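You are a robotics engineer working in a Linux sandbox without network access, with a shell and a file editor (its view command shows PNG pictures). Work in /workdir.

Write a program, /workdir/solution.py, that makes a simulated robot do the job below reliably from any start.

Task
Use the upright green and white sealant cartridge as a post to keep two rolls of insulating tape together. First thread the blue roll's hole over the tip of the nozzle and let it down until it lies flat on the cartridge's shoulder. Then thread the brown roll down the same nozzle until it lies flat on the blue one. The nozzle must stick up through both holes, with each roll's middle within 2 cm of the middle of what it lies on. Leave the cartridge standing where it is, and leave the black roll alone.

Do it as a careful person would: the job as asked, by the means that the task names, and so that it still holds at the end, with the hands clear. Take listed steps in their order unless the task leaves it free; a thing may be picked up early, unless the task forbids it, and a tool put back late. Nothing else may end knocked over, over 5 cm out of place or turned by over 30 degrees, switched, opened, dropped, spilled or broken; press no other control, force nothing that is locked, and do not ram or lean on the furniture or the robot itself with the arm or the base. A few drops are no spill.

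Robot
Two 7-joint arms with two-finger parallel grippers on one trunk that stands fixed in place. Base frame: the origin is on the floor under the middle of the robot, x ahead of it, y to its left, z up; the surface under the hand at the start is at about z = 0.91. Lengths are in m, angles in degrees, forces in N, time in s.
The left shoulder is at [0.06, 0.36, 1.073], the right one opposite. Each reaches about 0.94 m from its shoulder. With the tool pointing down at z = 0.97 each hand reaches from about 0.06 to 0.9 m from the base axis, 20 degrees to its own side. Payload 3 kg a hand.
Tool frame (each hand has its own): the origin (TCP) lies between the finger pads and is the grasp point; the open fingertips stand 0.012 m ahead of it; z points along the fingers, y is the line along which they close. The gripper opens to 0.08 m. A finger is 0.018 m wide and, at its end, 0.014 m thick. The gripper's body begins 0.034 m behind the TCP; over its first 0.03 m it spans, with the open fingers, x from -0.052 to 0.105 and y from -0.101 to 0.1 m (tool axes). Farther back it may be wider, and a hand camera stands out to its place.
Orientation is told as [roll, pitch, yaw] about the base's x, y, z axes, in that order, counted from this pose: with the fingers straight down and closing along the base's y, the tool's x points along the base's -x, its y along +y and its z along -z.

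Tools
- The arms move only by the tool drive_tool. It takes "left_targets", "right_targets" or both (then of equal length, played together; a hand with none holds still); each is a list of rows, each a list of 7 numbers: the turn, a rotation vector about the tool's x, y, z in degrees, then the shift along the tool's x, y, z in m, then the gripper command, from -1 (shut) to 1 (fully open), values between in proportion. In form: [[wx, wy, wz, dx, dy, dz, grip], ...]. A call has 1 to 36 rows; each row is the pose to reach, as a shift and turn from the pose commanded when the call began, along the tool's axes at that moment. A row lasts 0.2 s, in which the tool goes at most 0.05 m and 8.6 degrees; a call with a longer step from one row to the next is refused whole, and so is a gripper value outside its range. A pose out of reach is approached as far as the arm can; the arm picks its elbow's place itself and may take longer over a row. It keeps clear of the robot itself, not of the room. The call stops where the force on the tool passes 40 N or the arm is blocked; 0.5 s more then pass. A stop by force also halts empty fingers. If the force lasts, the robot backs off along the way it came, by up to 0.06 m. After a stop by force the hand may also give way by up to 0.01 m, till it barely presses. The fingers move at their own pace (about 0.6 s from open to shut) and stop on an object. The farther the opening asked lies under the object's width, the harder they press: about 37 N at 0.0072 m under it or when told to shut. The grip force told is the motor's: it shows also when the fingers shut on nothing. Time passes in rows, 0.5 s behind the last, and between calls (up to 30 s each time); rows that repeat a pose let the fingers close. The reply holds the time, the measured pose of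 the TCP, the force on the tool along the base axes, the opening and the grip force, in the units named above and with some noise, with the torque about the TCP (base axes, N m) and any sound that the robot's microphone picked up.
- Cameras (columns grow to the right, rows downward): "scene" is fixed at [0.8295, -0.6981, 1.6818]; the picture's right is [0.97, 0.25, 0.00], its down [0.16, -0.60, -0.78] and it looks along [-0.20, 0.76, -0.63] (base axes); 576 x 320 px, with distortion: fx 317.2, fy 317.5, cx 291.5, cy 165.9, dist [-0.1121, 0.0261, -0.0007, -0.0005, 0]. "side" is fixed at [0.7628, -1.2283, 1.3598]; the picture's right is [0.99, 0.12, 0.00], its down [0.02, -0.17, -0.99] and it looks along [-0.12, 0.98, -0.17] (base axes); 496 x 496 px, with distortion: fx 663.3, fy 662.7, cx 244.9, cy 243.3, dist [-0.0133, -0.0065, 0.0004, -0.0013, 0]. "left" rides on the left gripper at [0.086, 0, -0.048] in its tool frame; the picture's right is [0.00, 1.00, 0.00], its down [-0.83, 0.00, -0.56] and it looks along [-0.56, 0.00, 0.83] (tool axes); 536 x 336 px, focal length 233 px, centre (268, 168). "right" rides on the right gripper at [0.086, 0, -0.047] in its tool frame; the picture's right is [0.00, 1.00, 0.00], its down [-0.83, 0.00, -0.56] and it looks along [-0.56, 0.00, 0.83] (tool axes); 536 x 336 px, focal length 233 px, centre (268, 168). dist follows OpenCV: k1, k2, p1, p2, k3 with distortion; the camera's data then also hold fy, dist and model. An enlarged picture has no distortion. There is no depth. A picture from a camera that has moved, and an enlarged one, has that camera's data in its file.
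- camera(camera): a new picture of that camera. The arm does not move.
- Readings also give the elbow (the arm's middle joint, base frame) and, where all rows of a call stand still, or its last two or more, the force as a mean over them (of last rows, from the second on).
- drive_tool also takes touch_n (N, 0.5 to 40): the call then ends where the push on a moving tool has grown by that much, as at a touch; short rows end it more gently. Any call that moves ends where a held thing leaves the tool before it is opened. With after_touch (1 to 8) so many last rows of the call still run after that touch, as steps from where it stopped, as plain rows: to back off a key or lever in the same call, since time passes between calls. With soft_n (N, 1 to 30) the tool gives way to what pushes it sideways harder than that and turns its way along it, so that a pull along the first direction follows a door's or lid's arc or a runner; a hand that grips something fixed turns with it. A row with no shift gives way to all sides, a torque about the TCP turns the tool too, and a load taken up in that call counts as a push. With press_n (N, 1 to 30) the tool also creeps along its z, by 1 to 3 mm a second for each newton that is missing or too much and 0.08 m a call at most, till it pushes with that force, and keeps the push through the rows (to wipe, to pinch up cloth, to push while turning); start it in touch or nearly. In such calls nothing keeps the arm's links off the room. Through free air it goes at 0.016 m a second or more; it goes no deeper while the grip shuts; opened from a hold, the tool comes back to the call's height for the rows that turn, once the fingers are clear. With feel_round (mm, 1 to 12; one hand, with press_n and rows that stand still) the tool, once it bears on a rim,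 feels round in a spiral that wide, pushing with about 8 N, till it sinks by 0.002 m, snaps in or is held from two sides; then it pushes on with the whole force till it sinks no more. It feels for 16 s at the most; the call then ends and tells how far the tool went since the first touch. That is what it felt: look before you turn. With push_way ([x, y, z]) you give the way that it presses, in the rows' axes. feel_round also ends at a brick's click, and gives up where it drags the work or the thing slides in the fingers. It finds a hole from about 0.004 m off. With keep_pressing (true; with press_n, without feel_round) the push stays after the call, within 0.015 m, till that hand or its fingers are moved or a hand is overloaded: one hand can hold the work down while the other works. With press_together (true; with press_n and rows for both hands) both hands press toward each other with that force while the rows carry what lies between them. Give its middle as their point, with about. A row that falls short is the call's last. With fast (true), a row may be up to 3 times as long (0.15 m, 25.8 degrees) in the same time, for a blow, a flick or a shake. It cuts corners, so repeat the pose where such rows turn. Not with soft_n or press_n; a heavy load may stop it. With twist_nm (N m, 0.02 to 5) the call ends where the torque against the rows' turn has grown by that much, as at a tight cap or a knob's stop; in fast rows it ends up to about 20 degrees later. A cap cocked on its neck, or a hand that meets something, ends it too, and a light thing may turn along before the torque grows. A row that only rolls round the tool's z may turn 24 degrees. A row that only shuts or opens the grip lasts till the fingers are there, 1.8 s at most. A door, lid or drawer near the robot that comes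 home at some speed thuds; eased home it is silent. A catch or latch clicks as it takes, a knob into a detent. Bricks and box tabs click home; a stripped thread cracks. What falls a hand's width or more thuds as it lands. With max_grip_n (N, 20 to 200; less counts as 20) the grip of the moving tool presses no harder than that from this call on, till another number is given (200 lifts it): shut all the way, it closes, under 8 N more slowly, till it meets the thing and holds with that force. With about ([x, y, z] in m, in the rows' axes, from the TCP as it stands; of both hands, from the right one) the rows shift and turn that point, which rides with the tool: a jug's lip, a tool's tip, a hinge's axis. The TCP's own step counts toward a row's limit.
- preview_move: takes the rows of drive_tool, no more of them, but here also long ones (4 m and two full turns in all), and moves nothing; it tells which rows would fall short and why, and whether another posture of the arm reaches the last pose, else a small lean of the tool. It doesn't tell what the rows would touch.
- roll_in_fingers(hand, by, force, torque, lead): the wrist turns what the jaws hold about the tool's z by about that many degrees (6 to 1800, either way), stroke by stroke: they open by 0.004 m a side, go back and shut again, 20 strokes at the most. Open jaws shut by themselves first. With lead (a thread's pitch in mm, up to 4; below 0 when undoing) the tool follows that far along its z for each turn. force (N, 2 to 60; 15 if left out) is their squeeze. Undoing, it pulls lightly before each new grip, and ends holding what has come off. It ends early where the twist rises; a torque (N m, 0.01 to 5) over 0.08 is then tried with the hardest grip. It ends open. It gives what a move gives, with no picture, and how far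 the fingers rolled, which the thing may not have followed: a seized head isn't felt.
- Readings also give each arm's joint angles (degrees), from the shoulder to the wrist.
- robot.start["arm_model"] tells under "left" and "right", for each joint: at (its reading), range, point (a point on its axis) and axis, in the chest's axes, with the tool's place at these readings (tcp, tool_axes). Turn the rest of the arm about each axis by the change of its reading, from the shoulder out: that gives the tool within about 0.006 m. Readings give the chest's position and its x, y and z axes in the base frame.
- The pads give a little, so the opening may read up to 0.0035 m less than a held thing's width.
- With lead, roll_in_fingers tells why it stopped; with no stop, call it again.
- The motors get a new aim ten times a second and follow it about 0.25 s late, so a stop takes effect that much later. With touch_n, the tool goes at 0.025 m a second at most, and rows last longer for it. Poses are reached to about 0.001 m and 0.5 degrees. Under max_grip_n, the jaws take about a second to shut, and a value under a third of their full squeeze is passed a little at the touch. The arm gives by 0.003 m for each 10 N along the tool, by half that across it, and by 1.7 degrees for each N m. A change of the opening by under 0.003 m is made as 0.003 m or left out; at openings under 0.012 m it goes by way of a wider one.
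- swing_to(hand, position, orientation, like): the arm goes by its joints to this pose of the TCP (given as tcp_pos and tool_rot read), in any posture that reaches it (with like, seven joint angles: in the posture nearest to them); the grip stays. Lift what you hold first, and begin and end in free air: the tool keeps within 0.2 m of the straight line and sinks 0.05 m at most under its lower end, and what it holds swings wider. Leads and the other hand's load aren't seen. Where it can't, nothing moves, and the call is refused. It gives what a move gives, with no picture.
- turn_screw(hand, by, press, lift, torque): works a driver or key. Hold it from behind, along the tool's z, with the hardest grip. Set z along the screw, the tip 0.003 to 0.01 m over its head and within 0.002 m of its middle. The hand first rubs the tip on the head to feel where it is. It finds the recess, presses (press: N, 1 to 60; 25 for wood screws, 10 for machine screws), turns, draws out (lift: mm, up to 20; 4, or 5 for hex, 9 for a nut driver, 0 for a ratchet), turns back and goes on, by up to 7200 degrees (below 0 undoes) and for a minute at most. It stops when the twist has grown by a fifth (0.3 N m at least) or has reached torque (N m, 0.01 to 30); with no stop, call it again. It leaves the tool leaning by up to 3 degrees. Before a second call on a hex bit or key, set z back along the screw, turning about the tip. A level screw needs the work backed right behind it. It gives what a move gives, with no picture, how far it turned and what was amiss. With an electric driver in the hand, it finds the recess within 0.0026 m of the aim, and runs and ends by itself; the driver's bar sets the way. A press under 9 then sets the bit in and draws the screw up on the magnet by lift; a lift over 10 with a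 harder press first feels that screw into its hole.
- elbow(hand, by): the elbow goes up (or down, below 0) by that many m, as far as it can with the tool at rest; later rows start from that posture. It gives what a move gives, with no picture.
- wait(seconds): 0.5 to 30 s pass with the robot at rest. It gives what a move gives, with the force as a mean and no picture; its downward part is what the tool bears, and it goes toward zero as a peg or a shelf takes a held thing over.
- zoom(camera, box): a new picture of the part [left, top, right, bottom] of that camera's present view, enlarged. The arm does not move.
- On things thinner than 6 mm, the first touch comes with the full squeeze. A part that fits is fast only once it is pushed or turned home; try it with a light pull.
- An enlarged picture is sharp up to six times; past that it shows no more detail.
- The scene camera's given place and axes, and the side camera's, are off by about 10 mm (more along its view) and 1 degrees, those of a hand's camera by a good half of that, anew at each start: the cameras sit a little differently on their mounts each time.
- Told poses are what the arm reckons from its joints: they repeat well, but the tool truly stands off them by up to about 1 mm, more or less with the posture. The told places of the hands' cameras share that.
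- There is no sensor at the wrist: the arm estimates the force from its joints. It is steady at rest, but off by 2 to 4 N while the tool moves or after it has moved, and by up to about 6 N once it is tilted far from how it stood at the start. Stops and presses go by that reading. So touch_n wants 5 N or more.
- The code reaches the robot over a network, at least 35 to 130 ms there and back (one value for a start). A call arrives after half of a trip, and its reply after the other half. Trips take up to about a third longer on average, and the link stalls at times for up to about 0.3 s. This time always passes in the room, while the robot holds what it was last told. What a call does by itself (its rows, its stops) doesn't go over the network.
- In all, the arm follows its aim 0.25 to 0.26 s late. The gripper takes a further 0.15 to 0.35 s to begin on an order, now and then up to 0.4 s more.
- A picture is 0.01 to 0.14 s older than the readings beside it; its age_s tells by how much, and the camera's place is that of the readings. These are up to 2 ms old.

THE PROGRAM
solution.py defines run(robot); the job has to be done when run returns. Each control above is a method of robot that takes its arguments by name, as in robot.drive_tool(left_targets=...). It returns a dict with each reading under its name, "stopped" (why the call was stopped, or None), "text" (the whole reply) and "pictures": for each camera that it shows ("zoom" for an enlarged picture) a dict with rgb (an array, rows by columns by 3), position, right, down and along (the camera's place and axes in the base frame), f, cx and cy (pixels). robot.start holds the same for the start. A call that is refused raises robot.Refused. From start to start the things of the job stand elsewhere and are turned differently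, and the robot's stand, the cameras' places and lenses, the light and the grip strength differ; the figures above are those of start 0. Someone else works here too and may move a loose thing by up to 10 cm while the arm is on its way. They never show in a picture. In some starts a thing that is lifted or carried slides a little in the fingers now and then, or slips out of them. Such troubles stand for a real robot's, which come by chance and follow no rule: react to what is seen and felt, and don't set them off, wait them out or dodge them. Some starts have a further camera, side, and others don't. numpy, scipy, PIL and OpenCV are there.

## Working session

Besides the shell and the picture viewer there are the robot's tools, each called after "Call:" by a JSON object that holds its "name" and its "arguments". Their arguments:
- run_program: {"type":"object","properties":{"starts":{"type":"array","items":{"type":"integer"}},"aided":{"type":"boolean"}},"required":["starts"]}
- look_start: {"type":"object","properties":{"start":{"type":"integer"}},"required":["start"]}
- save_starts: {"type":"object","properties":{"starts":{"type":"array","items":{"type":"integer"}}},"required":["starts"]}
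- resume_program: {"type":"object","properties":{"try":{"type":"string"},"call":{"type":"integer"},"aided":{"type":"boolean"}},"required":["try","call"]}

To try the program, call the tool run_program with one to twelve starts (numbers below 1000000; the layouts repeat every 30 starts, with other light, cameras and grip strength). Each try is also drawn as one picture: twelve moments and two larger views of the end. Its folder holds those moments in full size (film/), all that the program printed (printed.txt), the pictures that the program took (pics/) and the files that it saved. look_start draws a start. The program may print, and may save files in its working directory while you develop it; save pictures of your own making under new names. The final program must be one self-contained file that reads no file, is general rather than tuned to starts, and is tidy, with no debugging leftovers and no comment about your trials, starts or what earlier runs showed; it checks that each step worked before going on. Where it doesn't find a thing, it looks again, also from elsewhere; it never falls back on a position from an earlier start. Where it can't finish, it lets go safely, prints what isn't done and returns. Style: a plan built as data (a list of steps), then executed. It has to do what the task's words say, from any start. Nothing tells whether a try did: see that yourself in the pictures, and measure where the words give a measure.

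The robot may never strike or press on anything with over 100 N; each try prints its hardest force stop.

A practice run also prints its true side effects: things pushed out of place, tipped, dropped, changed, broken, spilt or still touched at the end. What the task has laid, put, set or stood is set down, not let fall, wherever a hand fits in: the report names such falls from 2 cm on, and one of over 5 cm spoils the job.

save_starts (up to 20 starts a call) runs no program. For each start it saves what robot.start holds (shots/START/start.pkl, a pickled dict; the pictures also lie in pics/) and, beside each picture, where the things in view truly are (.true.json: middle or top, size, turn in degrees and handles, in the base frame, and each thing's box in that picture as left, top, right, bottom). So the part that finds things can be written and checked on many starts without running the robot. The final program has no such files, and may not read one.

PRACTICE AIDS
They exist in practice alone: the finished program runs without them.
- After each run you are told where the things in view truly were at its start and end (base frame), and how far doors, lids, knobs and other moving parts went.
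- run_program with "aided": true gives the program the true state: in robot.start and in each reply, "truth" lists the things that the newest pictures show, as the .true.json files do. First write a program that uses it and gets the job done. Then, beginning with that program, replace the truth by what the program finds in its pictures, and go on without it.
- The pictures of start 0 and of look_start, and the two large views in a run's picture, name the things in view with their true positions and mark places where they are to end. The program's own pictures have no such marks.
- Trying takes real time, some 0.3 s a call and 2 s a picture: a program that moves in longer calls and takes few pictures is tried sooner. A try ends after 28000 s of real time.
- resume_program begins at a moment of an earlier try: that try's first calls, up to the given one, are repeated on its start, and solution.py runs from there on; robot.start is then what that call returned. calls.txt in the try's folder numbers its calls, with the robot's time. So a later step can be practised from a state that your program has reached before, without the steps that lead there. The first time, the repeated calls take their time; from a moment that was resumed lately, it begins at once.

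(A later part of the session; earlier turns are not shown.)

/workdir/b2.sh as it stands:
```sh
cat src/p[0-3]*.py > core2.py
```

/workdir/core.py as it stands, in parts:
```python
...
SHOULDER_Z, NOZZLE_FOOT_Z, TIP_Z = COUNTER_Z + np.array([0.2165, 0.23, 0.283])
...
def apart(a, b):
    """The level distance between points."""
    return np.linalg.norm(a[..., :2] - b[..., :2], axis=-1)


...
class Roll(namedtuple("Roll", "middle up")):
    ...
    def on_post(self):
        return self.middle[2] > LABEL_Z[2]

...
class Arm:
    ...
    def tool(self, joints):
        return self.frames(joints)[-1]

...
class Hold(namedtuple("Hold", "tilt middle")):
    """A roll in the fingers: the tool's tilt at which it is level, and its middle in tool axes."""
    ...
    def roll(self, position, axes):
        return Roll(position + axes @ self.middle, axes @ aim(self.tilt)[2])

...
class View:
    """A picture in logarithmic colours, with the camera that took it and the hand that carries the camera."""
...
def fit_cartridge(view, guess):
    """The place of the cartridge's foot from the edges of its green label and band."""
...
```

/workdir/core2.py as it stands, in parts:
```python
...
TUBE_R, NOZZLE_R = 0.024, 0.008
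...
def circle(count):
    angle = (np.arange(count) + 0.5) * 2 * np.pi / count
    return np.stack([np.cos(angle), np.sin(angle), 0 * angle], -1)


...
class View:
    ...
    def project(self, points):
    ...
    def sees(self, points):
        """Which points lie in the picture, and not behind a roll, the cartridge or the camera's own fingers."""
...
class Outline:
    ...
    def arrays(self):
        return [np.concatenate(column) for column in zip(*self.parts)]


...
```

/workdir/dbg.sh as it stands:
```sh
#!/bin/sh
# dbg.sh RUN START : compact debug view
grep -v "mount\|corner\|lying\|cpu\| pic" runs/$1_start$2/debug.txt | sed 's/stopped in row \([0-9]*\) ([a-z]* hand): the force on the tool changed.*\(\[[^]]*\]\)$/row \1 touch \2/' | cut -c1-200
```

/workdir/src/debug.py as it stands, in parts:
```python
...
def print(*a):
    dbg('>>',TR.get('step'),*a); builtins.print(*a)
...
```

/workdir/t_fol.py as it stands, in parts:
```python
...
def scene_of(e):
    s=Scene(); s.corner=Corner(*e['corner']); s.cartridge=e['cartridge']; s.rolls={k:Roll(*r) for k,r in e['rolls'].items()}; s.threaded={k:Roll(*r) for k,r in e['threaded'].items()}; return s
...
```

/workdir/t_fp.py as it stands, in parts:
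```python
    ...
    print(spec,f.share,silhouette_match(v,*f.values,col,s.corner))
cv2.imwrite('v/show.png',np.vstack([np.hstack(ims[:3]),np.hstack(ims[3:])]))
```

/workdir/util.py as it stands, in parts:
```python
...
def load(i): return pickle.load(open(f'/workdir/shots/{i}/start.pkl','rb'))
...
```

Call:
{"name": "run_program", "arguments": {"starts": [12,16,17,18,19,20,21,22,23,24,25,26], "aided": true}}

```text
start 12: the program ran to its end; ended at 68 s after 53 calls; force stops 0; side effects: none; picture: runs/021_start12/film.png
truly, at the start (base frame, m): roll of insulating tape middle [0.636, -0.149, 0.919], turned 157.0 degrees; caulk cartridge middle [0.793, -0.255, 1.051], turned -64.0 degrees; roll of insulating tape middle [0.587, -0.277, 0.919], turned -158.0 degrees
truly, at the end (base frame, m): roll of insulating tape middle [0.792, -0.257, 1.136], turned 116.0 degrees; caulk cartridge middle [0.793, -0.255, 1.051], turned -64.0 degrees; roll of insulating tape middle [0.792, -0.257, 1.155], turned 175.0 degrees; roll of insulating tape middle [0.628, -0.458, 0.919], turned -135.0 degrees
Done: both rolls lie on the cartridge, with the nozzle through their holes.

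start 16: the program ran to its end; ended at 134 s after 77 calls; force stops 0; side effects: none; picture: runs/021_start16/film.png
truly, at the start (base frame, m): roll of insulating tape middle [0.904, 0.084, 0.919], turned -146.0 degrees; caulk cartridge middle [0.886, -0.063, 1.051], turned 6.0 degrees; roll of insulating tape middle [0.798, -0.043, 0.919], turned 139.0 degrees
truly, at the end (base frame, m): roll of insulating tape middle [0.886, -0.062, 1.136], turned -142.0 degrees; caulk cartridge middle [0.886, -0.063, 1.051], turned 6.0 degrees; roll of insulating tape middle [0.886, -0.061, 1.155], turned 143.0 degrees; roll of insulating tape middle [1.05, -0.125, 0.919], turned -90.0 degrees
Done: both rolls lie on the cartridge, with the nozzle through their holes.

start 17: the program ran to its end; ended at 80 s after 54 calls; force stops 0; side effects: none; picture: runs/021_start17/film.png
truly, at the start (base frame, m): roll of insulating tape middle [0.857, 0.035, 0.919], turned 22.0 degrees; caulk cartridge middle [0.661, 0.036, 1.051], turned -19.0 degrees; roll of insulating tape middle [0.631, -0.077, 0.919], turned -45.0 degrees
truly, at the end (base frame, m): roll of insulating tape middle [0.662, 0.035, 1.136], turned 48.0 degrees; caulk cartridge middle [0.661, 0.036, 1.051], turned -19.0 degrees; roll of insulating tape middle [0.662, 0.036, 1.155], turned -51.0 degrees; roll of insulating tape middle [0.886, -0.08, 0.919], turned -90.0 degrees
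Done: both rolls lie on the cartridge, with the nozzle through their holes.

start 18: the program ran to its end; ended at 202 s after 154 calls; force stops 0; side effects: none; picture: runs/021_start18/film.png
truly, at the start (base frame, m): roll of insulating tape middle [0.787, 0.011, 0.919], turned 7.0 degrees; caulk cartridge middle [0.877, -0.109, 1.051], turned -92.0 degrees; roll of insulating tape middle [0.63, -0.186, 0.919], turned -89.0 degrees
truly, at the end (base frame, m): roll of insulating tape middle [0.869, -0.11, 1.136], turned -15.0 degrees; caulk cartridge middle [0.876, -0.109, 1.051], turned -92.0 degrees; roll of insulating tape middle [0.879, -0.105, 1.155], turned -30.0 degrees; roll of insulating tape middle [0.828, -0.303, 0.919], turned -135.0 degrees
Setback: the brown roll does not lie flat and centred on its seat
Setback: the brown roll does not lie flat and centred on its seat
Setback: the brown roll is not where it was laid
Setback: the brown roll is not where it was laid
Setback: the brown roll does not lie flat and centred on its seat
Setback: the brown roll lies differently now
Done: both rolls lie on the cartridge, with the nozzle through their holes.

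start 19: the program ran to its end; ended at 254 s after 130 calls; force stops 0; side effects: none; picture: runs/021_start19/film.png
truly, at the start (base frame, m): roll of insulating tape middle [0.735, 0.123, 0.919], turned -128.0 degrees; caulk cartridge middle [0.598, -0.034, 1.051], turned 163.0 degrees; roll of insulating tape middle [0.496, -0.038, 0.919], turned -64.0 degrees
truly, at the end (base frame, m): roll of insulating tape middle [0.596, -0.034, 1.136], turned -141.0 degrees; caulk cartridge middle [0.598, -0.034, 1.051], turned 163.0 degrees; roll of insulating tape middle [0.597, -0.034, 1.155], turned -69.0 degrees
Setback: the blue roll lies differently now
Setback: the blue roll slipped out of the fingers
Setback: the blue roll slipped out of the fingers
Done: both rolls lie on the cartridge, with the nozzle through their holes.

start 20: the program ran to its end; ended at 137 s after 113 calls; force stops 0; side effects: none; picture: runs/021_start20/film.png
truly, at the start (base frame, m): roll of insulating tape middle [0.432, 0.0, 0.919], turned 163.0 degrees; caulk cartridge middle [0.863, -0.073, 1.051], turned -94.0 degrees; roll of insulating tape middle [0.503, -0.125, 0.919], turned -131.0 degrees
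truly, at the end (base frame, m): roll of insulating tape middle [0.863, -0.075, 1.136], turned -139.0 degrees; caulk cartridge middle [0.863, -0.073, 1.051], turned -94.0 degrees; roll of insulating tape middle [0.859, -0.069, 1.155], turned -92.0 degrees; roll of insulating tape middle [0.769, -0.08, 0.919], turned -90.0 degrees
Setback: the way on is not clear
Setback: the blue roll does not lie flat and centred on its seat
Setback: the blue roll does not lie flat and centred on its seat
Setback: the brown roll does not lie flat and centred on its seat
Done: both rolls lie on the cartridge, with the nozzle through their holes.

start 21: the program ran to its end; ended at 88 s after 58 calls; force stops 0; side effects: none; picture: runs/021_start21/film.png
truly, at the start (base frame, m): roll of insulating tape middle [0.648, 0.096, 0.919], turned 156.0 degrees; caulk cartridge middle [0.874, 0.02, 1.051], turned -32.0 degrees; roll of insulating tape middle [0.603, -0.167, 0.919], turned 178.0 degrees
truly, at the end (base frame, m): roll of insulating tape middle [0.874, 0.021, 1.136], turned 156.0 degrees; caulk cartridge middle [0.874, 0.02, 1.051], turned -32.0 degrees; roll of insulating tape middle [0.872, 0.021, 1.155], turned -94.0 degrees; roll of insulating tape middle [0.81, -0.08, 0.919], turned -90.0 degrees
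Done: both rolls lie on the cartridge, with the nozzle through their holes.

start 22: the program ran to its end; ended at 146 s after 109 calls; force stops 0; side effects: none; picture: runs/021_start22/film.png
truly, at the start (base frame, m): roll of insulating tape middle [0.724, 0.271, 0.919], turned 118.0 degrees; caulk cartridge middle [0.82, 0.383, 1.051], turned 171.0 degrees; roll of insulating tape middle [0.628, 0.038, 0.919], turned -39.0 degrees
truly, at the end (base frame, m): roll of insulating tape middle [0.822, 0.379, 1.136], turned 123.0 degrees; caulk cartridge middle [0.82, 0.383, 1.051], turned 171.0 degrees; roll of insulating tape middle [0.82, 0.379, 1.155], turned -49.0 degrees; roll of insulating tape middle [0.873, 0.12, 0.919], turned -90.0 degrees
Setback: the blue roll does not lie flat and centred on its seat
Setback: the blue roll does not lie flat and centred on its seat
solution.py:910: RuntimeWarning: invalid value encountered in sqrt
  out = cosine * toward + s * np.sqrt(1 - cosine ** 2) * np.cross(UP, toward)
Done: both rolls lie on the cartridge, with the nozzle through their holes.

start 23: the program ran to its end; ended at 97 s after 58 calls; force stops 0; side effects: none; picture: runs/021_start23/film.png
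truly, at the start (base frame, m): roll of insulating tape middle [0.837, 0.099, 0.919], turned -53.0 degrees; caulk cartridge middle [0.482, -0.021, 1.051], turned -153.0 degrees; roll of insulating tape middle [0.678, -0.208, 0.919], turned -115.0 degrees
truly, at the end (base frame, m): roll of insulating tape middle [0.482, -0.021, 1.136], turned 0.0 degrees; caulk cartridge middle [0.482, -0.021, 1.051], turned -153.0 degrees; roll of insulating tape middle [0.483, -0.022, 1.155], turned 122.0 degrees; roll of insulating tape middle [0.834, -0.13, 0.919], turned -90.0 degrees
Done: both rolls lie on the cartridge, with the nozzle through their holes.

start 24: the program ran to its end; ended at 88 s after 57 calls; force stops 0; side effects: none; picture: runs/021_start24/film.png
truly, at the start (base frame, m): roll of insulating tape middle [0.462, 0.643, 0.919], turned -18.0 degrees; caulk cartridge middle [0.588, 0.523, 1.051], turned 165.0 degrees; roll of insulating tape middle [0.598, 0.663, 0.919], turned -11.0 degrees
truly, at the end (base frame, m): roll of insulating tape middle [0.588, 0.521, 1.136], turned -68.0 degrees; caulk cartridge middle [0.588, 0.523, 1.051], turned 165.0 degrees; roll of insulating tape middle [0.587, 0.522, 1.155], turned 6.0 degrees; roll of insulating tape middle [0.719, 0.606, 0.919], turned -45.0 degrees
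Done: both rolls lie on the cartridge, with the nozzle through their holes.

start 25: the program ran to its end; ended at 128 s after 71 calls; force stops 0; side effects: none; picture: runs/021_start25/film.png
truly, at the start (base frame, m): roll of insulating tape middle [0.718, -0.613, 0.919], turned -68.0 degrees; caulk cartridge middle [0.648, -0.557, 1.051], turned 146.0 degrees; roll of insulating tape middle [0.481, -0.711, 0.919], turned 116.0 degrees
truly, at the end (base frame, m): roll of insulating tape middle [0.647, -0.558, 1.136], turned -72.0 degrees; caulk cartridge middle [0.648, -0.557, 1.051], turned 146.0 degrees; roll of insulating tape middle [0.647, -0.558, 1.155], turned 102.0 degrees; roll of insulating tape middle [0.62, -0.723, 0.919], turned -135.0 degrees
Setback: the blue roll lies differently now
Setback: the brown roll slipped out of the fingers
Done: both rolls lie on the cartridge, with the nozzle through their holes.

start 26: the program ran to its end; ended at 103 s after 66 calls; force stops 0; side effects: none; picture: runs/021_start26/film.png
truly, at the start (base frame, m): roll of insulating tape middle [0.794, 0.073, 0.919], turned -172.0 degrees; caulk cartridge middle [0.5, -0.186, 1.051], turned 47.0 degrees; roll of insulating tape middle [0.652, -0.142, 0.919], turned -51.0 degrees
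truly, at the end (base frame, m): roll of insulating tape middle [0.5, -0.186, 1.136], turned -101.0 degrees; caulk cartridge middle [0.5, -0.186, 1.051], turned 47.0 degrees; roll of insulating tape middle [0.5, -0.186, 1.155], turned -73.0 degrees; roll of insulating tape middle [0.805, -0.13, 0.919], turned -90.0 degrees
Done: both rolls lie on the cartridge, with the nozzle through their holes.
```

```bash
cd /workdir; for s in 18 20; do echo == $s; ./dbg.sh 021 $s; done
```

```text
== 18
     cart 0.94 [ 6.  -2.9]
     cart 0.76 [8.9 6.4]
     cart 0.69 [-8.4 -6.3]
PLAN r52 cost 15.1 18>-2 post n=9 foot [  9.  -18.1] lean 0 entry [  54.6   12.7  -29.4  110.8  -21.4    7.3 -148.8]
   drift [ 36.5   2.2 -15.  101.9 -12.8  43.  -94.3] [-15.6  -0.   15.8  -0.1  -0.5   0.2   0.1]
     roll blue [-2.  -2.4  0.5] 0/0
     cart 0.70 [-1.6  0.2]
     roll blue [-0.8 -1.6  0.5] 0/0
     cart 0.64 [-1.3 -0.6]
     roll blue [-0.3 -0.7  0.5] 0/0
     cart 0.68 [8.5 6.6]
  grip 0.056 t=21.9 w 66.3 F 28.2 z 925.2 [ 2.6 -2.7  3.2] [ 3.  -2.7  3.6] gap 19.7
     HOLD 0.87 [ 3.6 -0.1 -5.5] 50.6 err [ 0.6 -0.1  0.3] 1/0
   dls dev carry [  55.6   43.5  -42.9  104.8  -15.6   -4.9 -128.6] [ 0.5  0.3  0.   0.3  4.3 -0.1 -3.8]
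     HOLD 0.85 [ 4.1 -0.2 -4.8] 50.5 err [0.5 0.1 0.6] 0/1
     cart 0.50 [0.5 0. ]
     HOLD 0.76 [ 3.3 -0.4 -5.8] 50.9 err [0.4 0.  0.6] 0/1
     nozzle 0.89 [-0.9 -0.5]
     HOLD 0.96 [ 3.4 -0.2 -5.6] 50.5 err [ 0.3 -0.8  0.5] 0/1
  grip 0.080 t=36.0 w 80.1 F 0.0 z 1142.6 [ 4.2 -1.4  3.9] [ 1.5 -0.6  2.5] gap 15.3
     roll blue [-1.4 -0.3 -1. ] 1/1
     cart 0.69 [-1.9  0.9]
ACCEPT? blue [-0.4 -1.3 -1. ] tilt 1.0
PLAN r52 cost 13.0 -45>-2 post n=9 foot [  9.  -20.1] lean 0 entry [ 39.5  -3.1   1.1 117.  -55.5  72.2 -73.2]
     roll brown [-2.3  1.7  0.5] 0/0
     cart 0.64 [-6.5  1.5]
     roll brown [-0.7  0.4  0.5] 0/0
     roll brown [-0.1  0.1  0.5] 0/0
     cart 0.63 [8.3 6.4]
  grip 0.056 t=53.1 w 67.2 F 27.8 z 925.5 [3.9 0.3 3.4] [4.  0.2 3.4] gap 22.4
     HOLD 0.93 [ 2.9 -0.2 -5.5] 52.0 err [ 0.2 -0.6  0.4] 0/0
     HOLD 0.88 [ 2.8 -0.5 -6.2] 52.4 err [-0.3 -0.7  0.8] 0/1
     cart 0.52 [-0.4 -0. ]
     HOLD 0.82 [ 2.9 -0.2 -6. ] 52.0 err [-0.2 -0.2  1. ] 0/0
     nozzle 0.98 [-1.2 -0.4]
     HOLD 0.93 [ 2.9 -0.4 -6.2] 51.8 err [ 0.  -0.6  0.6] 0/1
  grip 0.080 t=66.9 w 79.8 F 0.0 z 1161.6 [ 2.7 -1.1  4.3] [ 2.7 -0.4  3.7] gap 18.6
     roll brown [-0.7 -0.6 -1.7] 1/0
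     cart 0.58 [18.5  0.7]
ACCEPT? brown [-21.2  -1.2  -1.7] tilt 0.9
>> inspect Setback: the brown roll does not lie flat and centred on its seat
PLAN r52 cost 9.6 15>18 post n=7 foot [0.  1.2] lean 0 entry [ -12.9    8.4   31.2  104.2  -16.1   18.  -165.9]
     roll brown [-0.7 -1.3 -1.6] 1/0
     cart 0.46 [15.9  4.2]
   dls dev approach [  -2.2   21.8   21.6   91.2  -24.6   18.1 -160.9] [-3.9  0.7  4.6 -0.3 -3.9  0.7  2.4]
     roll brown [-0.2 -0.8 -1. ] 1/0
     roll brown [-0.2 -0.8  0.3] 1/0
     cart 0.52 [9.2 7. ]
  grip 0.056 t=80.9 w 66.9 F 28.6 z 1161.2 [2.5 0.2 2.5] [2.5 0.1 2.6] gap 30.4
     HOLD 0.98 [ 2.6 -0.4 -5.4] 50.9 err [-0.4 -0.2  0.3] 2/1
     HOLD 0.89 [ -2.6   0.2 -15.4] 51.8 err [ 0.2 -0.3  0.6] 1/4
  grip 0.080 t=85.7 w 80.1 F 0.1 z 1171.6 [ 2.  -1.9  5.1] [ 2.7 -1.5  1.8] gap 14.8
     search brown 0.91 [-1.7 -0.8  0.5] 2/3
     roll brown [-1.7 -0.8  0.5] 2/3
     cart 0.32 [23.5  7.3]
ACCEPT? brown [-19.1   0.5   0.5] tilt 2.0
>> inspect Setback: the brown roll does not lie flat and centred on its seat
PLAN r52 cost 9.4 18>18 post n=7 foot [0.  1.2] lean 0 entry [ -24.7   10.2   43.4  104.2  -21.7   16.2 -165.6]
     roll brown [-3.  -0.7  1.3] 2/3
     cart 0.37 [38.8  6.9]
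     roll brown [-0.8 -0.2  0.5] 2/3
     roll brown [-0.3 -0.   0.6] 3/3
     cart 0.50 [9.1 6.9]
  grip 0.056 t=97.5 w 66.6 F 28.5 z 1161.5 [2.6 0.5 3.7] [2.5 0.5 3.9] gap 28.8
     HOLD 0.98 [ 3.9 -0.1 -6.1] 51.9 err [-0.1  0.1  0.3] 4/3
     HOLD 0.86 [ 3.3 -0.1 -5.7] 51.9 err [-0.6 -0.  -0.1] 0/0
  grip 0.080 t=102.2 w 79.8 F 0.1 z 1162.5 [3.3 0.4 3.9] [ 3.6 -0.8  2.4] gap 19.3
     search brown 0.41 @[909.2 -78.4 944.8] 69
     roll brown unseen
     cart 0.25 [24.6  5.7]
>> inspect Setback: the brown roll is not where it was laid
     search brown 0.20 [ 8.9 -0.5 -1.9] 45/6
     roll brown unseen
     cart 0.19 [23.5  7.8]
     search brown 0.77 [ 9.8  5.5 -1.6] 3/6
     roll brown [ 9.8  5.5 -1.6] 3/6
PLAN r52 cost 9.5 17>18 post n=7 foot [0.  1.2] lean 0 entry [ -27.8   11.5   46.4  104.9  -21.1   13.  -165.1]
     roll brown [-0.9 -0.7 -1.1] 5/6
     cart 0.52 [32.4  6.4]
     roll brown [-0.5 -0.4 -0.3] 5/6
     roll brown [-0.2 -0.1  0.3] 7/6
     cart 0.49 [10.4  7.7]
     cart 0.46 [9.5 7.7]
  grip 0.056 t=116.3 w 66.6 F 27.4 z 1161.1 [3.8 0.1 2.9] [ 3.9 -0.5  2.2] gap 38.1
     HOLD 0.93 [ 2.3 -0.  -5.8] 51.2 err [-0.5  0.2  0.3] 7/6
     HOLD 0.76 [ 2.2  0.2 -6.2] 51.5 err [-0.6 -0.7  0.5] 0/1
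  grip 0.080 t=120.9 w 80.1 F 0.2 z 1162.8 [ 1.8 -0.6  3.7] [ 2.5 -0.4  3.1] gap 16.5
     search brown 0.31 @[906.4 -58.5 919.5] 0
     roll brown unseen
     cart 0.16 [34.4 19.4]
>> inspect Setback: the brown roll is not where it was laid
     search brown 0.46 @[896.5 -46.1 944. ] 90
     roll brown unseen
     cart 0.18 [30.6 22.2]
     search brown 0.65 [11.   6.1 -3. ] 0/6
     roll brown [11.   6.1 -3. ] 0/6
PLAN r52 cost 9.9 28>32 post n=7 foot [0.  1.2] lean 0 entry [ -45.6   25.5   68.9   98.3  -26.6   21.8 -177.2]
     roll brown [-1.1 -1.2 -0.9] 4/6
     cart 0.23 [20.6  7.7]
     roll brown [-0.8 -0.8 -0.4] 6/6
     roll brown [-0.2 -0.7  0.2] 7/6
     cart 0.25 [10.1  6.8]
     cart 0.26 [9.1 6.4]
  grip 0.056 t=135.3 w 66.3 F 28.5 z 1161.9 [ 1.9 -0.9  3.2] [ 1.8 -0.8  3.3] gap 32.7
     HOLD 0.93 [ 2.7 -0.1 -5.9] 52.4 err [-0.4  0.   0.2] 7/6
     HOLD 0.89 [ 2.3 -0.6 -6.3] 52.8 err [-0.7 -0.4  0.8] 0/1
  grip 0.080 t=140.1 w 80.1 F 0.1 z 1162.8 [ 1.9 -0.9  4.8] [ 1.9 -1.9  3. ] gap 18.6
     search brown 0.52 @[900.7 -65.5 944. ] 90
     roll brown @[900.7 -65.5 944. ] 90
     cart 0.12 [24.9  8.9]
ACCEPT? brown [  -7.7   37.2 -211. ] tilt 90.0
>> inspect Setback: the brown roll does not lie flat and centred on its seat
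PLAN None
     search brown 0.56 @[ 872.7 -153.6  944. ] 90
     roll brown @[ 872.7 -153.6  944. ] 90
     cart 0.18 [ 9.5 18. ]
PLAN r52 cost 11.8 112>-100 RELAY [ 72.6 -21.8  92. ] n=7 foot [0.  3.5] lean 0 entry [  2.9  13.3  10.   98.3  10.8  31.8 -16.8]
     search brown 0.92 [9.  4.9 2.2] 7/4
     roll brown [9.  4.9 2.2] 7/4
     cart 0.73 [4.6 3. ]
>> approach Setback: the brown roll lies differently now
PLAN r52 cost 12.2 -5>-5 post n=7 foot [0.  1.2] lean 0 entry [   9.9   12.7   13.    94.6  -56.8   28.5 -112.1]
     roll brown [-1.1 -0.2 -1.5] 4/4
     cart 0.32 [-2.6 -0.7]
     roll brown [-0.7 -0.6 -0.4] 4/4
     roll brown [-0.2 -0.3  0.2] 5/4
     cart 0.09 [8.6 2.4]
     cart 0.43 [9.5 7.2]
     cart 0.45 [10.7  7.2]
  grip 0.056 t=194.6 w 66.3 F 27.8 z 1162.1 [3.  0.  1.9] [ 2.3 -0.1  2.4] gap 19.9
     HOLD 0.84 [ 2.3 -0.2 -6.3] 52.8 err [-0.7  0.   0.5] 4/4
     HOLD 0.91 [ 2.6  0.2 -6.9] 51.8 err [0.1 0.1 0.3] 1/0
  grip 0.080 t=199.2 w 80.1 F 0.0 z 1162.8 [2.8 0.  5.4] [ 2.5 -1.1  4.4] gap 18.8
     roll brown [-2.2 -0.8  0.3] 1/3
     cart 0.46 [16.9 -0. ]
ACCEPT? brown [-3.8  0.2  0.3] tilt 0.9
>> inspect Done: both rolls lie on the cartridge, with the nozzle through their holes.
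== 20
     cart 0.81 [-2.3  3.1]
     cart 0.76 [-3.4  4.5]
     cart 0.68 [-12.5   1.1]
PLAN r52 cost 15.3 -40>-7 post n=9 foot [  9.  -18.2] lean 0 entry [ 30.7   1.6  42.9 109.5 -47.4  94.7 -59. ]
     roll blue [-0.4 -1.6  0.5] 0/0
>> approach Setback: the way on is not clear
PLAN r52 cost 14.8 -40>-7 post n=9 foot [  9.  -18.1] lean 0 entry [ 53.6   0.8  19.3 110.2 -46.9  93.9 -59.5]
   drift [ 53.6   0.8  19.3 110.2 -46.9  93.9 -59.5] [-10.9   0.3  11.1  -0.4   0.    0.6   0. ]
     roll blue [-0.6 -1.9  0.5] 0/0
     roll blue [-0.  -0.4  0.5] 0/0
     roll blue [-0.4 -0.1  0.5] 0/0
     cart 0.68 [-3.4  4.5]
  grip 0.056 t=35.4 w 66.6 F 38.8 z 926.1 [ 0.5 -0.8  1.5] [ 0.3 -1.4  1.2] gap 22.4
     HOLD 0.88 [ 1.8  0.1 -5.6] 50.5 err [ 0.3 -0.4 -0. ] 1/0
     HOLD 0.91 [ 1.9 -0.1 -5.5] 49.0 err [-0.1 -0.1  0.3] 2/1
     cart 0.66 [-0.4  0.7]
     HOLD 0.81 [ 1.8 -0.1 -6.1] 50.2 err [-0.2  0.2 -0.3] 1/3
     nozzle 0.88 [ 0.1 -0.9]
     HOLD 0.95 [ 1.5 -0.1 -5.8] 50.5 err [-0.9 -0.1  0.2] 0/2
  grip 0.080 t=51.4 w 80.0 F 0.0 z 1142.5 [-0.4 -0.1  2.7] [-0.4  0.   2.9] gap 15.4
     roll blue [-0.3 -0.7 -1. ] 1/1
     cart 0.50 [22.9 -4.2]
ACCEPT? blue [-23.2   2.4  -1. ] tilt 0.7
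>> inspect Setback: the blue roll does not lie flat and centred on its seat
PLAN r52 cost 11.2 -5>-2 post n=7 foot [0.  1.2] lean 0 entry [   6.9   12.6   21.3   95.5  -51.9   36.5 -115.8]
     roll blue [ 0.5 -1.  -1.4] 0/1
     cart 0.56 [21.9 -3.5]
     roll blue [-0.7 -0.4  0.5] 1/1
     roll blue [-0.4  0.7  1.4] 1/1
     cart 0.50 [-3.5  4.6]
  grip 0.056 t=63.0 w 66.2 F 38.6 z 1143.0 [-0.3  0.5  2. ] [-0.2  0.3  2.1] gap 12.2
     HOLD 0.94 [ 1.7  0.1 -6.9] 50.7 err [-0.6 -0.4 -0. ] 1/0
     HOLD 0.94 [ 1.6  0.1 -7.1] 50.6 err [ 0.  -0.3  0. ] 0/1
  grip 0.080 t=67.9 w 80.0 F 0.0 z 1143.8 [ 0.8 -0.5  5. ] [0.4 0.2 1.8] gap 15.8
     roll blue [-1.1 -0.1 -0.2] 10/12
     cart 0.69 [ 1.3 -1.1]
ACCEPT? blue [-7.4  7.1 -0.2] tilt 10.4
>> inspect Setback: the blue roll does not lie flat and centred on its seat
PLAN r52 cost 12.2 -22>-12 post n=7 foot [0.  1.2] lean 0 entry [ 46.5  23.1 -13.8  80.7 -58.7  55.8 -98.5]
     roll blue [-1.2 -0.2 -0.1] 11/12
     cart 0.64 [ 0.7 -2.5]
     roll blue [-1.  -0.7  0.1] 11/12
     cart 0.56 [ 0.4 -2.6]
     roll blue [-0.9 -0.2  0.5] 12/12
     cart 0.70 [-3.6  4.3]
  grip 0.056 t=81.1 w 66.4 F 39.0 z 1142.2 [-1.2 -1.1  2. ] [-1.2 -1.   2. ] gap 13.9
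     HOLD 0.91 [ 2.1 -0.1 -7.1] 51.5 err [0.  0.4 0.2] 13/12
     HOLD 0.94 [ 2.1 -0.1 -6.9] 51.2 err [ 0.4 -0.1  0.2] 1/1
  grip 0.080 t=86.0 w 80.0 F 0.0 z 1143.3 [0.1 0.2 3.9] [-0.2  0.1  2.9] gap 16.7
     roll blue [-0.2 -0.6 -0.9] 1/2
     cart 0.47 [22.9 -5.3]
     cart 0.44 [23.2 -5.1]
ACCEPT? blue [-0.6 -0.9 -0.9] tilt 1.3
PLAN r52 cost 13.4 -45>-10 post n=9 foot [  9.  -20.1] lean 0 entry [ 63.1 -10.2  -4.6 123.2 -50.9  86.2 -63.5]
   drift [ 47.2   2.3  -3.4 107.7 -50.1  64.3 -86.6] [-6.7 -0.1  6.9  0.  -0.3  0.2  0.1]
     roll brown [-0.7 -1.4  0.5] 0/0
     cart 0.66 [-1.4  0. ]
     roll brown [-0.1 -0.3  0.5] 0/0
     roll brown [-0.2  0.1  0.5] 0/0
     cart 0.49 [-3.1  4.6]
     cart 0.49 [-3.1  4.6]
  grip 0.056 t=103.0 w 66.9 F 38.8 z 926.0 [-0.3 -0.9  2.1] [-0.3 -0.8  2.3] gap 23.3
     HOLD 0.94 [ 2.2 -0.3 -6.2] 51.6 err [-0.5 -0.1  0.6] 0/0
     HOLD 0.86 [ 2.1 -0.4 -6.1] 50.3 err [ 0.  -0.1  0.1] 1/1
     cart 0.66 [-0.5  0.2]
     HOLD 0.83 [ 2.1 -0.1 -6.5] 51.0 err [-0.5  0.3  0.4] 1/2
     nozzle 1.00 [-0.4 -0.5]
     HOLD 0.94 [ 2.3  0.  -6.1] 50.7 err [-0.5  0.   0.2] 0/1
  grip 0.080 t=117.5 w 79.8 F 0.1 z 1161.7 [ 0.8 -0.7  3.7] [0.  0.  2.2] gap 17.7
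     roll brown [ 0.  -0.4 -0.9] 1/1
     cart 0.60 [21.6 -4.9]
ACCEPT? brown [-22.6   4.5  -0.9] tilt 1.0
>> inspect Setback: the brown roll does not lie flat and centred on its seat
PLAN r52 cost 9.1 -7>-5 post n=7 foot [0.  1.2] lean 0 entry [  26.2   12.3    1.4   92.4  -45.4   38.7 -117.8]
     roll brown [ 0.7 -0.9 -0.1] 1/1
     cart 0.51 [23.  -1.4]
     roll brown [-0.7 -0.1  0.8] 2/1
     roll brown [-0.2 -0.2  0.8] 2/1
     cart 0.50 [-3.4  4.6]
  grip 0.056 t=128.9 w 67.2 F 38.6 z 1161.1 [-0.3 -0.9  2.2] [-1.  -0.6  2. ] gap 15.1
     HOLD 0.90 [ 2.   0.2 -6. ] 50.6 err [-0.3  0.   0.3] 2/1
     HOLD 0.91 [ 1.7 -0.3 -5.8] 50.8 err [-0.7  0.2  0.7] 0/1
  grip 0.080 t=133.6 w 80.0 F 0.1 z 1161.6 [1.3 0.3 5. ] [0.8 0.4 2.5] gap 17.2
     roll brown [-0.3 -0.4 -0.6] 1/1
     cart 0.70 [ 0.9 -1.5]
ACCEPT? brown [-5.2  5.1 -0.6] tilt 1.2
>> inspect Done: both rolls lie on the cartridge, with the nozzle through their holes.
```

```bash
cd /workdir && cat > t_cart.py <<'EOF'
import pickle,glob,sys
from t_fol import *
def items(runs):
  for d in sorted(sum((glob.glob('runs/%s_*'%a) for a in runs),[])):
    tc=None
    for k,e in enumerate(pickle.load(open(d+'/log.pkl','rb'))[:70]):
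        for t in e['truth'] or []:
            if 'cartridge' in t['name']: tc=np.array(t['centre'])
        if e['tool'] and e['corner'] is not None and tc is not None:
            s=scene_of(e); v=View(e['picture'],e['tool'],e['mount']); v.screening_rolls=list(s.threaded.values())+[r for r in s.rolls.values() if r.on_post()]
            if e['held']: v.screening_rolls.append(Hold(*e['hold']).roll(*v.tool[:2]))
            yield d[5:],k,e,s,v,tc
if __name__=='__main__':
  import collections; R=collections.defaultdict(list); bad=[]
  for d,k,e,s,v,tc in items(sys.argv[1:]):
    xy,sh=fit_cartridge(v,tc+[.002,-.001,0])
    if sh>=.5:
        err=apart(xy,tc)*1000; key=(e['step'],v.eye[2]>SHOULDER_Z,apart(v.eye,tc)<.16); R[key].append(err)
        if err>5: bad.append((d,k)); print(d,k,e['step'],'%.2f'%sh,(xy-tc[:2])*1000,'eye',apart(v.eye,tc).round(3),v.eye[2].round(3))
  for k in sorted(R): print(k,len(R[k]),np.percentile(R[k],[50,90,100]))
EOF
sh b2.sh; OMP_NUM_THREADS=1 python3 t_cart.py 019 020 021 2>&1 | tail -60
```

```text
/workdir/core2.py:910: RuntimeWarning: invalid value encountered in sqrt
  out = cosine * toward + s * np.sqrt(1 - cosine ** 2) * np.cross(UP, toward)
020_start11 20 inspect 0.60 [-2.   4.6] eye 0.116 1.335
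020_start14 3 approach 0.80 [-4.9 -2.2] eye 0.207 1.261
020_start15 4 approach 0.74 [-6.8 -1.7] eye 0.28 1.096
020_start15 9 approach 0.67 [-6.5 -2.3] eye 0.275 1.096
021_start18 11 inspect 0.63 [20.1 -0.7] eye 0.109 1.306
021_start18 12 approach 0.62 [-6.5  1.5] eye 0.298 1.253
021_start18 20 inspect 0.58 [18.5  0.6] eye 0.111 1.324
021_start18 54 approach 0.72 [4.5 2.9] eye 0.217 1.164
021_start19 17 approach 0.64 [-5.4  1.1] eye 0.153 1.107
021_start19 20 find 0.51 [-5.8  0.2] eye 0.153 1.258
021_start19 21 approach 0.55 [-6.3  0. ] eye 0.153 1.266
021_start19 22 approach 0.64 [-5.3  0.8] eye 0.147 1.106
021_start19 25 find 0.52 [-5.8  0.6] eye 0.147 1.257
021_start19 26 approach 0.58 [-6.  -0.6] eye 0.151 1.266
021_start19 35 approach 0.60 [-5.9 -1.1] eye 0.191 1.266
021_start19 36 approach 0.53 [-5.8 -1. ] eye 0.133 1.106
021_start19 37 approach 0.69 [-6.3 -1.2] eye 0.104 1.054
021_start19 38 carry 0.63 [-5.  -0.7] eye 0.091 1.061
021_start19 42 inspect 0.57 [-5.3  0.1] eye 0.122 1.339
021_start20 12 inspect 0.57 [22.8 -4.2] eye 0.118 1.32
021_start20 13 approach 0.54 [21.8 -3.1] eye 0.114 1.333
021_start20 35 inspect 0.58 [21.5 -4.8] eye 0.118 1.341
021_start20 36 approach 0.56 [22.3 -1.6] eye 0.115 1.353
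021_start20 42 inspect 0.55 [23.  -6.5] eye 0.122 1.339
021_start21 20 inspect 0.59 [20.2  9.1] eye 0.118 1.345
('approach', np.False_, np.False_) 12 [3.8 6.7 7. ]
('approach', np.False_, np.True_) 39 [1.5 4.5 6.4]
('approach', np.True_, np.False_) 49 [2.4 4.9 6.7]
('approach', np.True_, np.True_) 29 [ 1.1  6.1 22.3]
('carry', np.False_, np.False_) 1 [4.5 4.5 4.5]
('carry', np.False_, np.True_) 17 [1.3 2.5 5.1]
('find', np.True_, np.False_) 11 [1.2 4.  4.3]
('find', np.True_, np.True_) 16 [0.9 3.5 5.9]
('inspect', np.True_, np.False_) 1 [0.9 0.9 0.9]
('inspect', np.True_, np.True_) 51 [ 1.8 18.5 23.9]
('thread', np.False_, np.True_) 52 [1.  2.5 4.9]
```

```bash
cd /workdir && cat > t_cd.py <<'EOF'
from t_cart import *
import core2
want=[(a.split(':')[0],int(a.split(':')[1])) for a in sys.argv[1:]]
ims=[]
for d,k,e,s,v,tc in items(sorted({w[0][:3] for w in want})):
    if (d,k) not in want: continue
    cap={}
    fo=core2.fit_outline
    def spy(view,o,*a,**kw):
        r=fo(view,o,*a,**kw); cap['o']=o; cap['v']=r.values; return r
    core2.fit_outline=spy; r=fit_cartridge(v,tc); core2.fit_outline=fo
    im=cv2.resize(e['picture']['rgb'][...,::-1],None,fx=3,fy=3,interpolation=cv2.INTER_CUBIC)
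    for vals,col in ((cap['v'],(0,0,255)),(np.array([*tc[:2],TUBE_R]),(0,255,255))):
        P,_,_,_,shown,_=cap['o'](vals).arrays(); P=P[shown&v.sees(P)]
        for p in v.project(P): cv2.circle(im,tuple(((p+.5)*3).astype(int)),1,col,-1)
    c=(v.project(np.array([*tc[:2],1.04]))*3).astype(int); c=np.clip(c,[200,250],[im.shape[1]-200,im.shape[0]-250])
    im=im[c[1]-250:c[1]+250,c[0]-200:c[0]+200].copy(); cv2.putText(im,'%s %d %s'%(d[4:],k,(cap['v']-[*tc[:2],0])*1000),(4,16),0,.5,(255,255,0),1); ims.append(im)
while len(ims)%4: ims.append(ims[0]*0)
cv2.imwrite('v/show.png',np.vstack([np.hstack(ims[i:i+4]) for i in range(0,len(ims),4)]))
EOF
python3 t_cd.py 021_start18:11 021_start18:20 021_start20:12 021_start21:20 020_start15:4 021_start19:21 021_start19:37 021_start18:12
```

```text
(no output)
```

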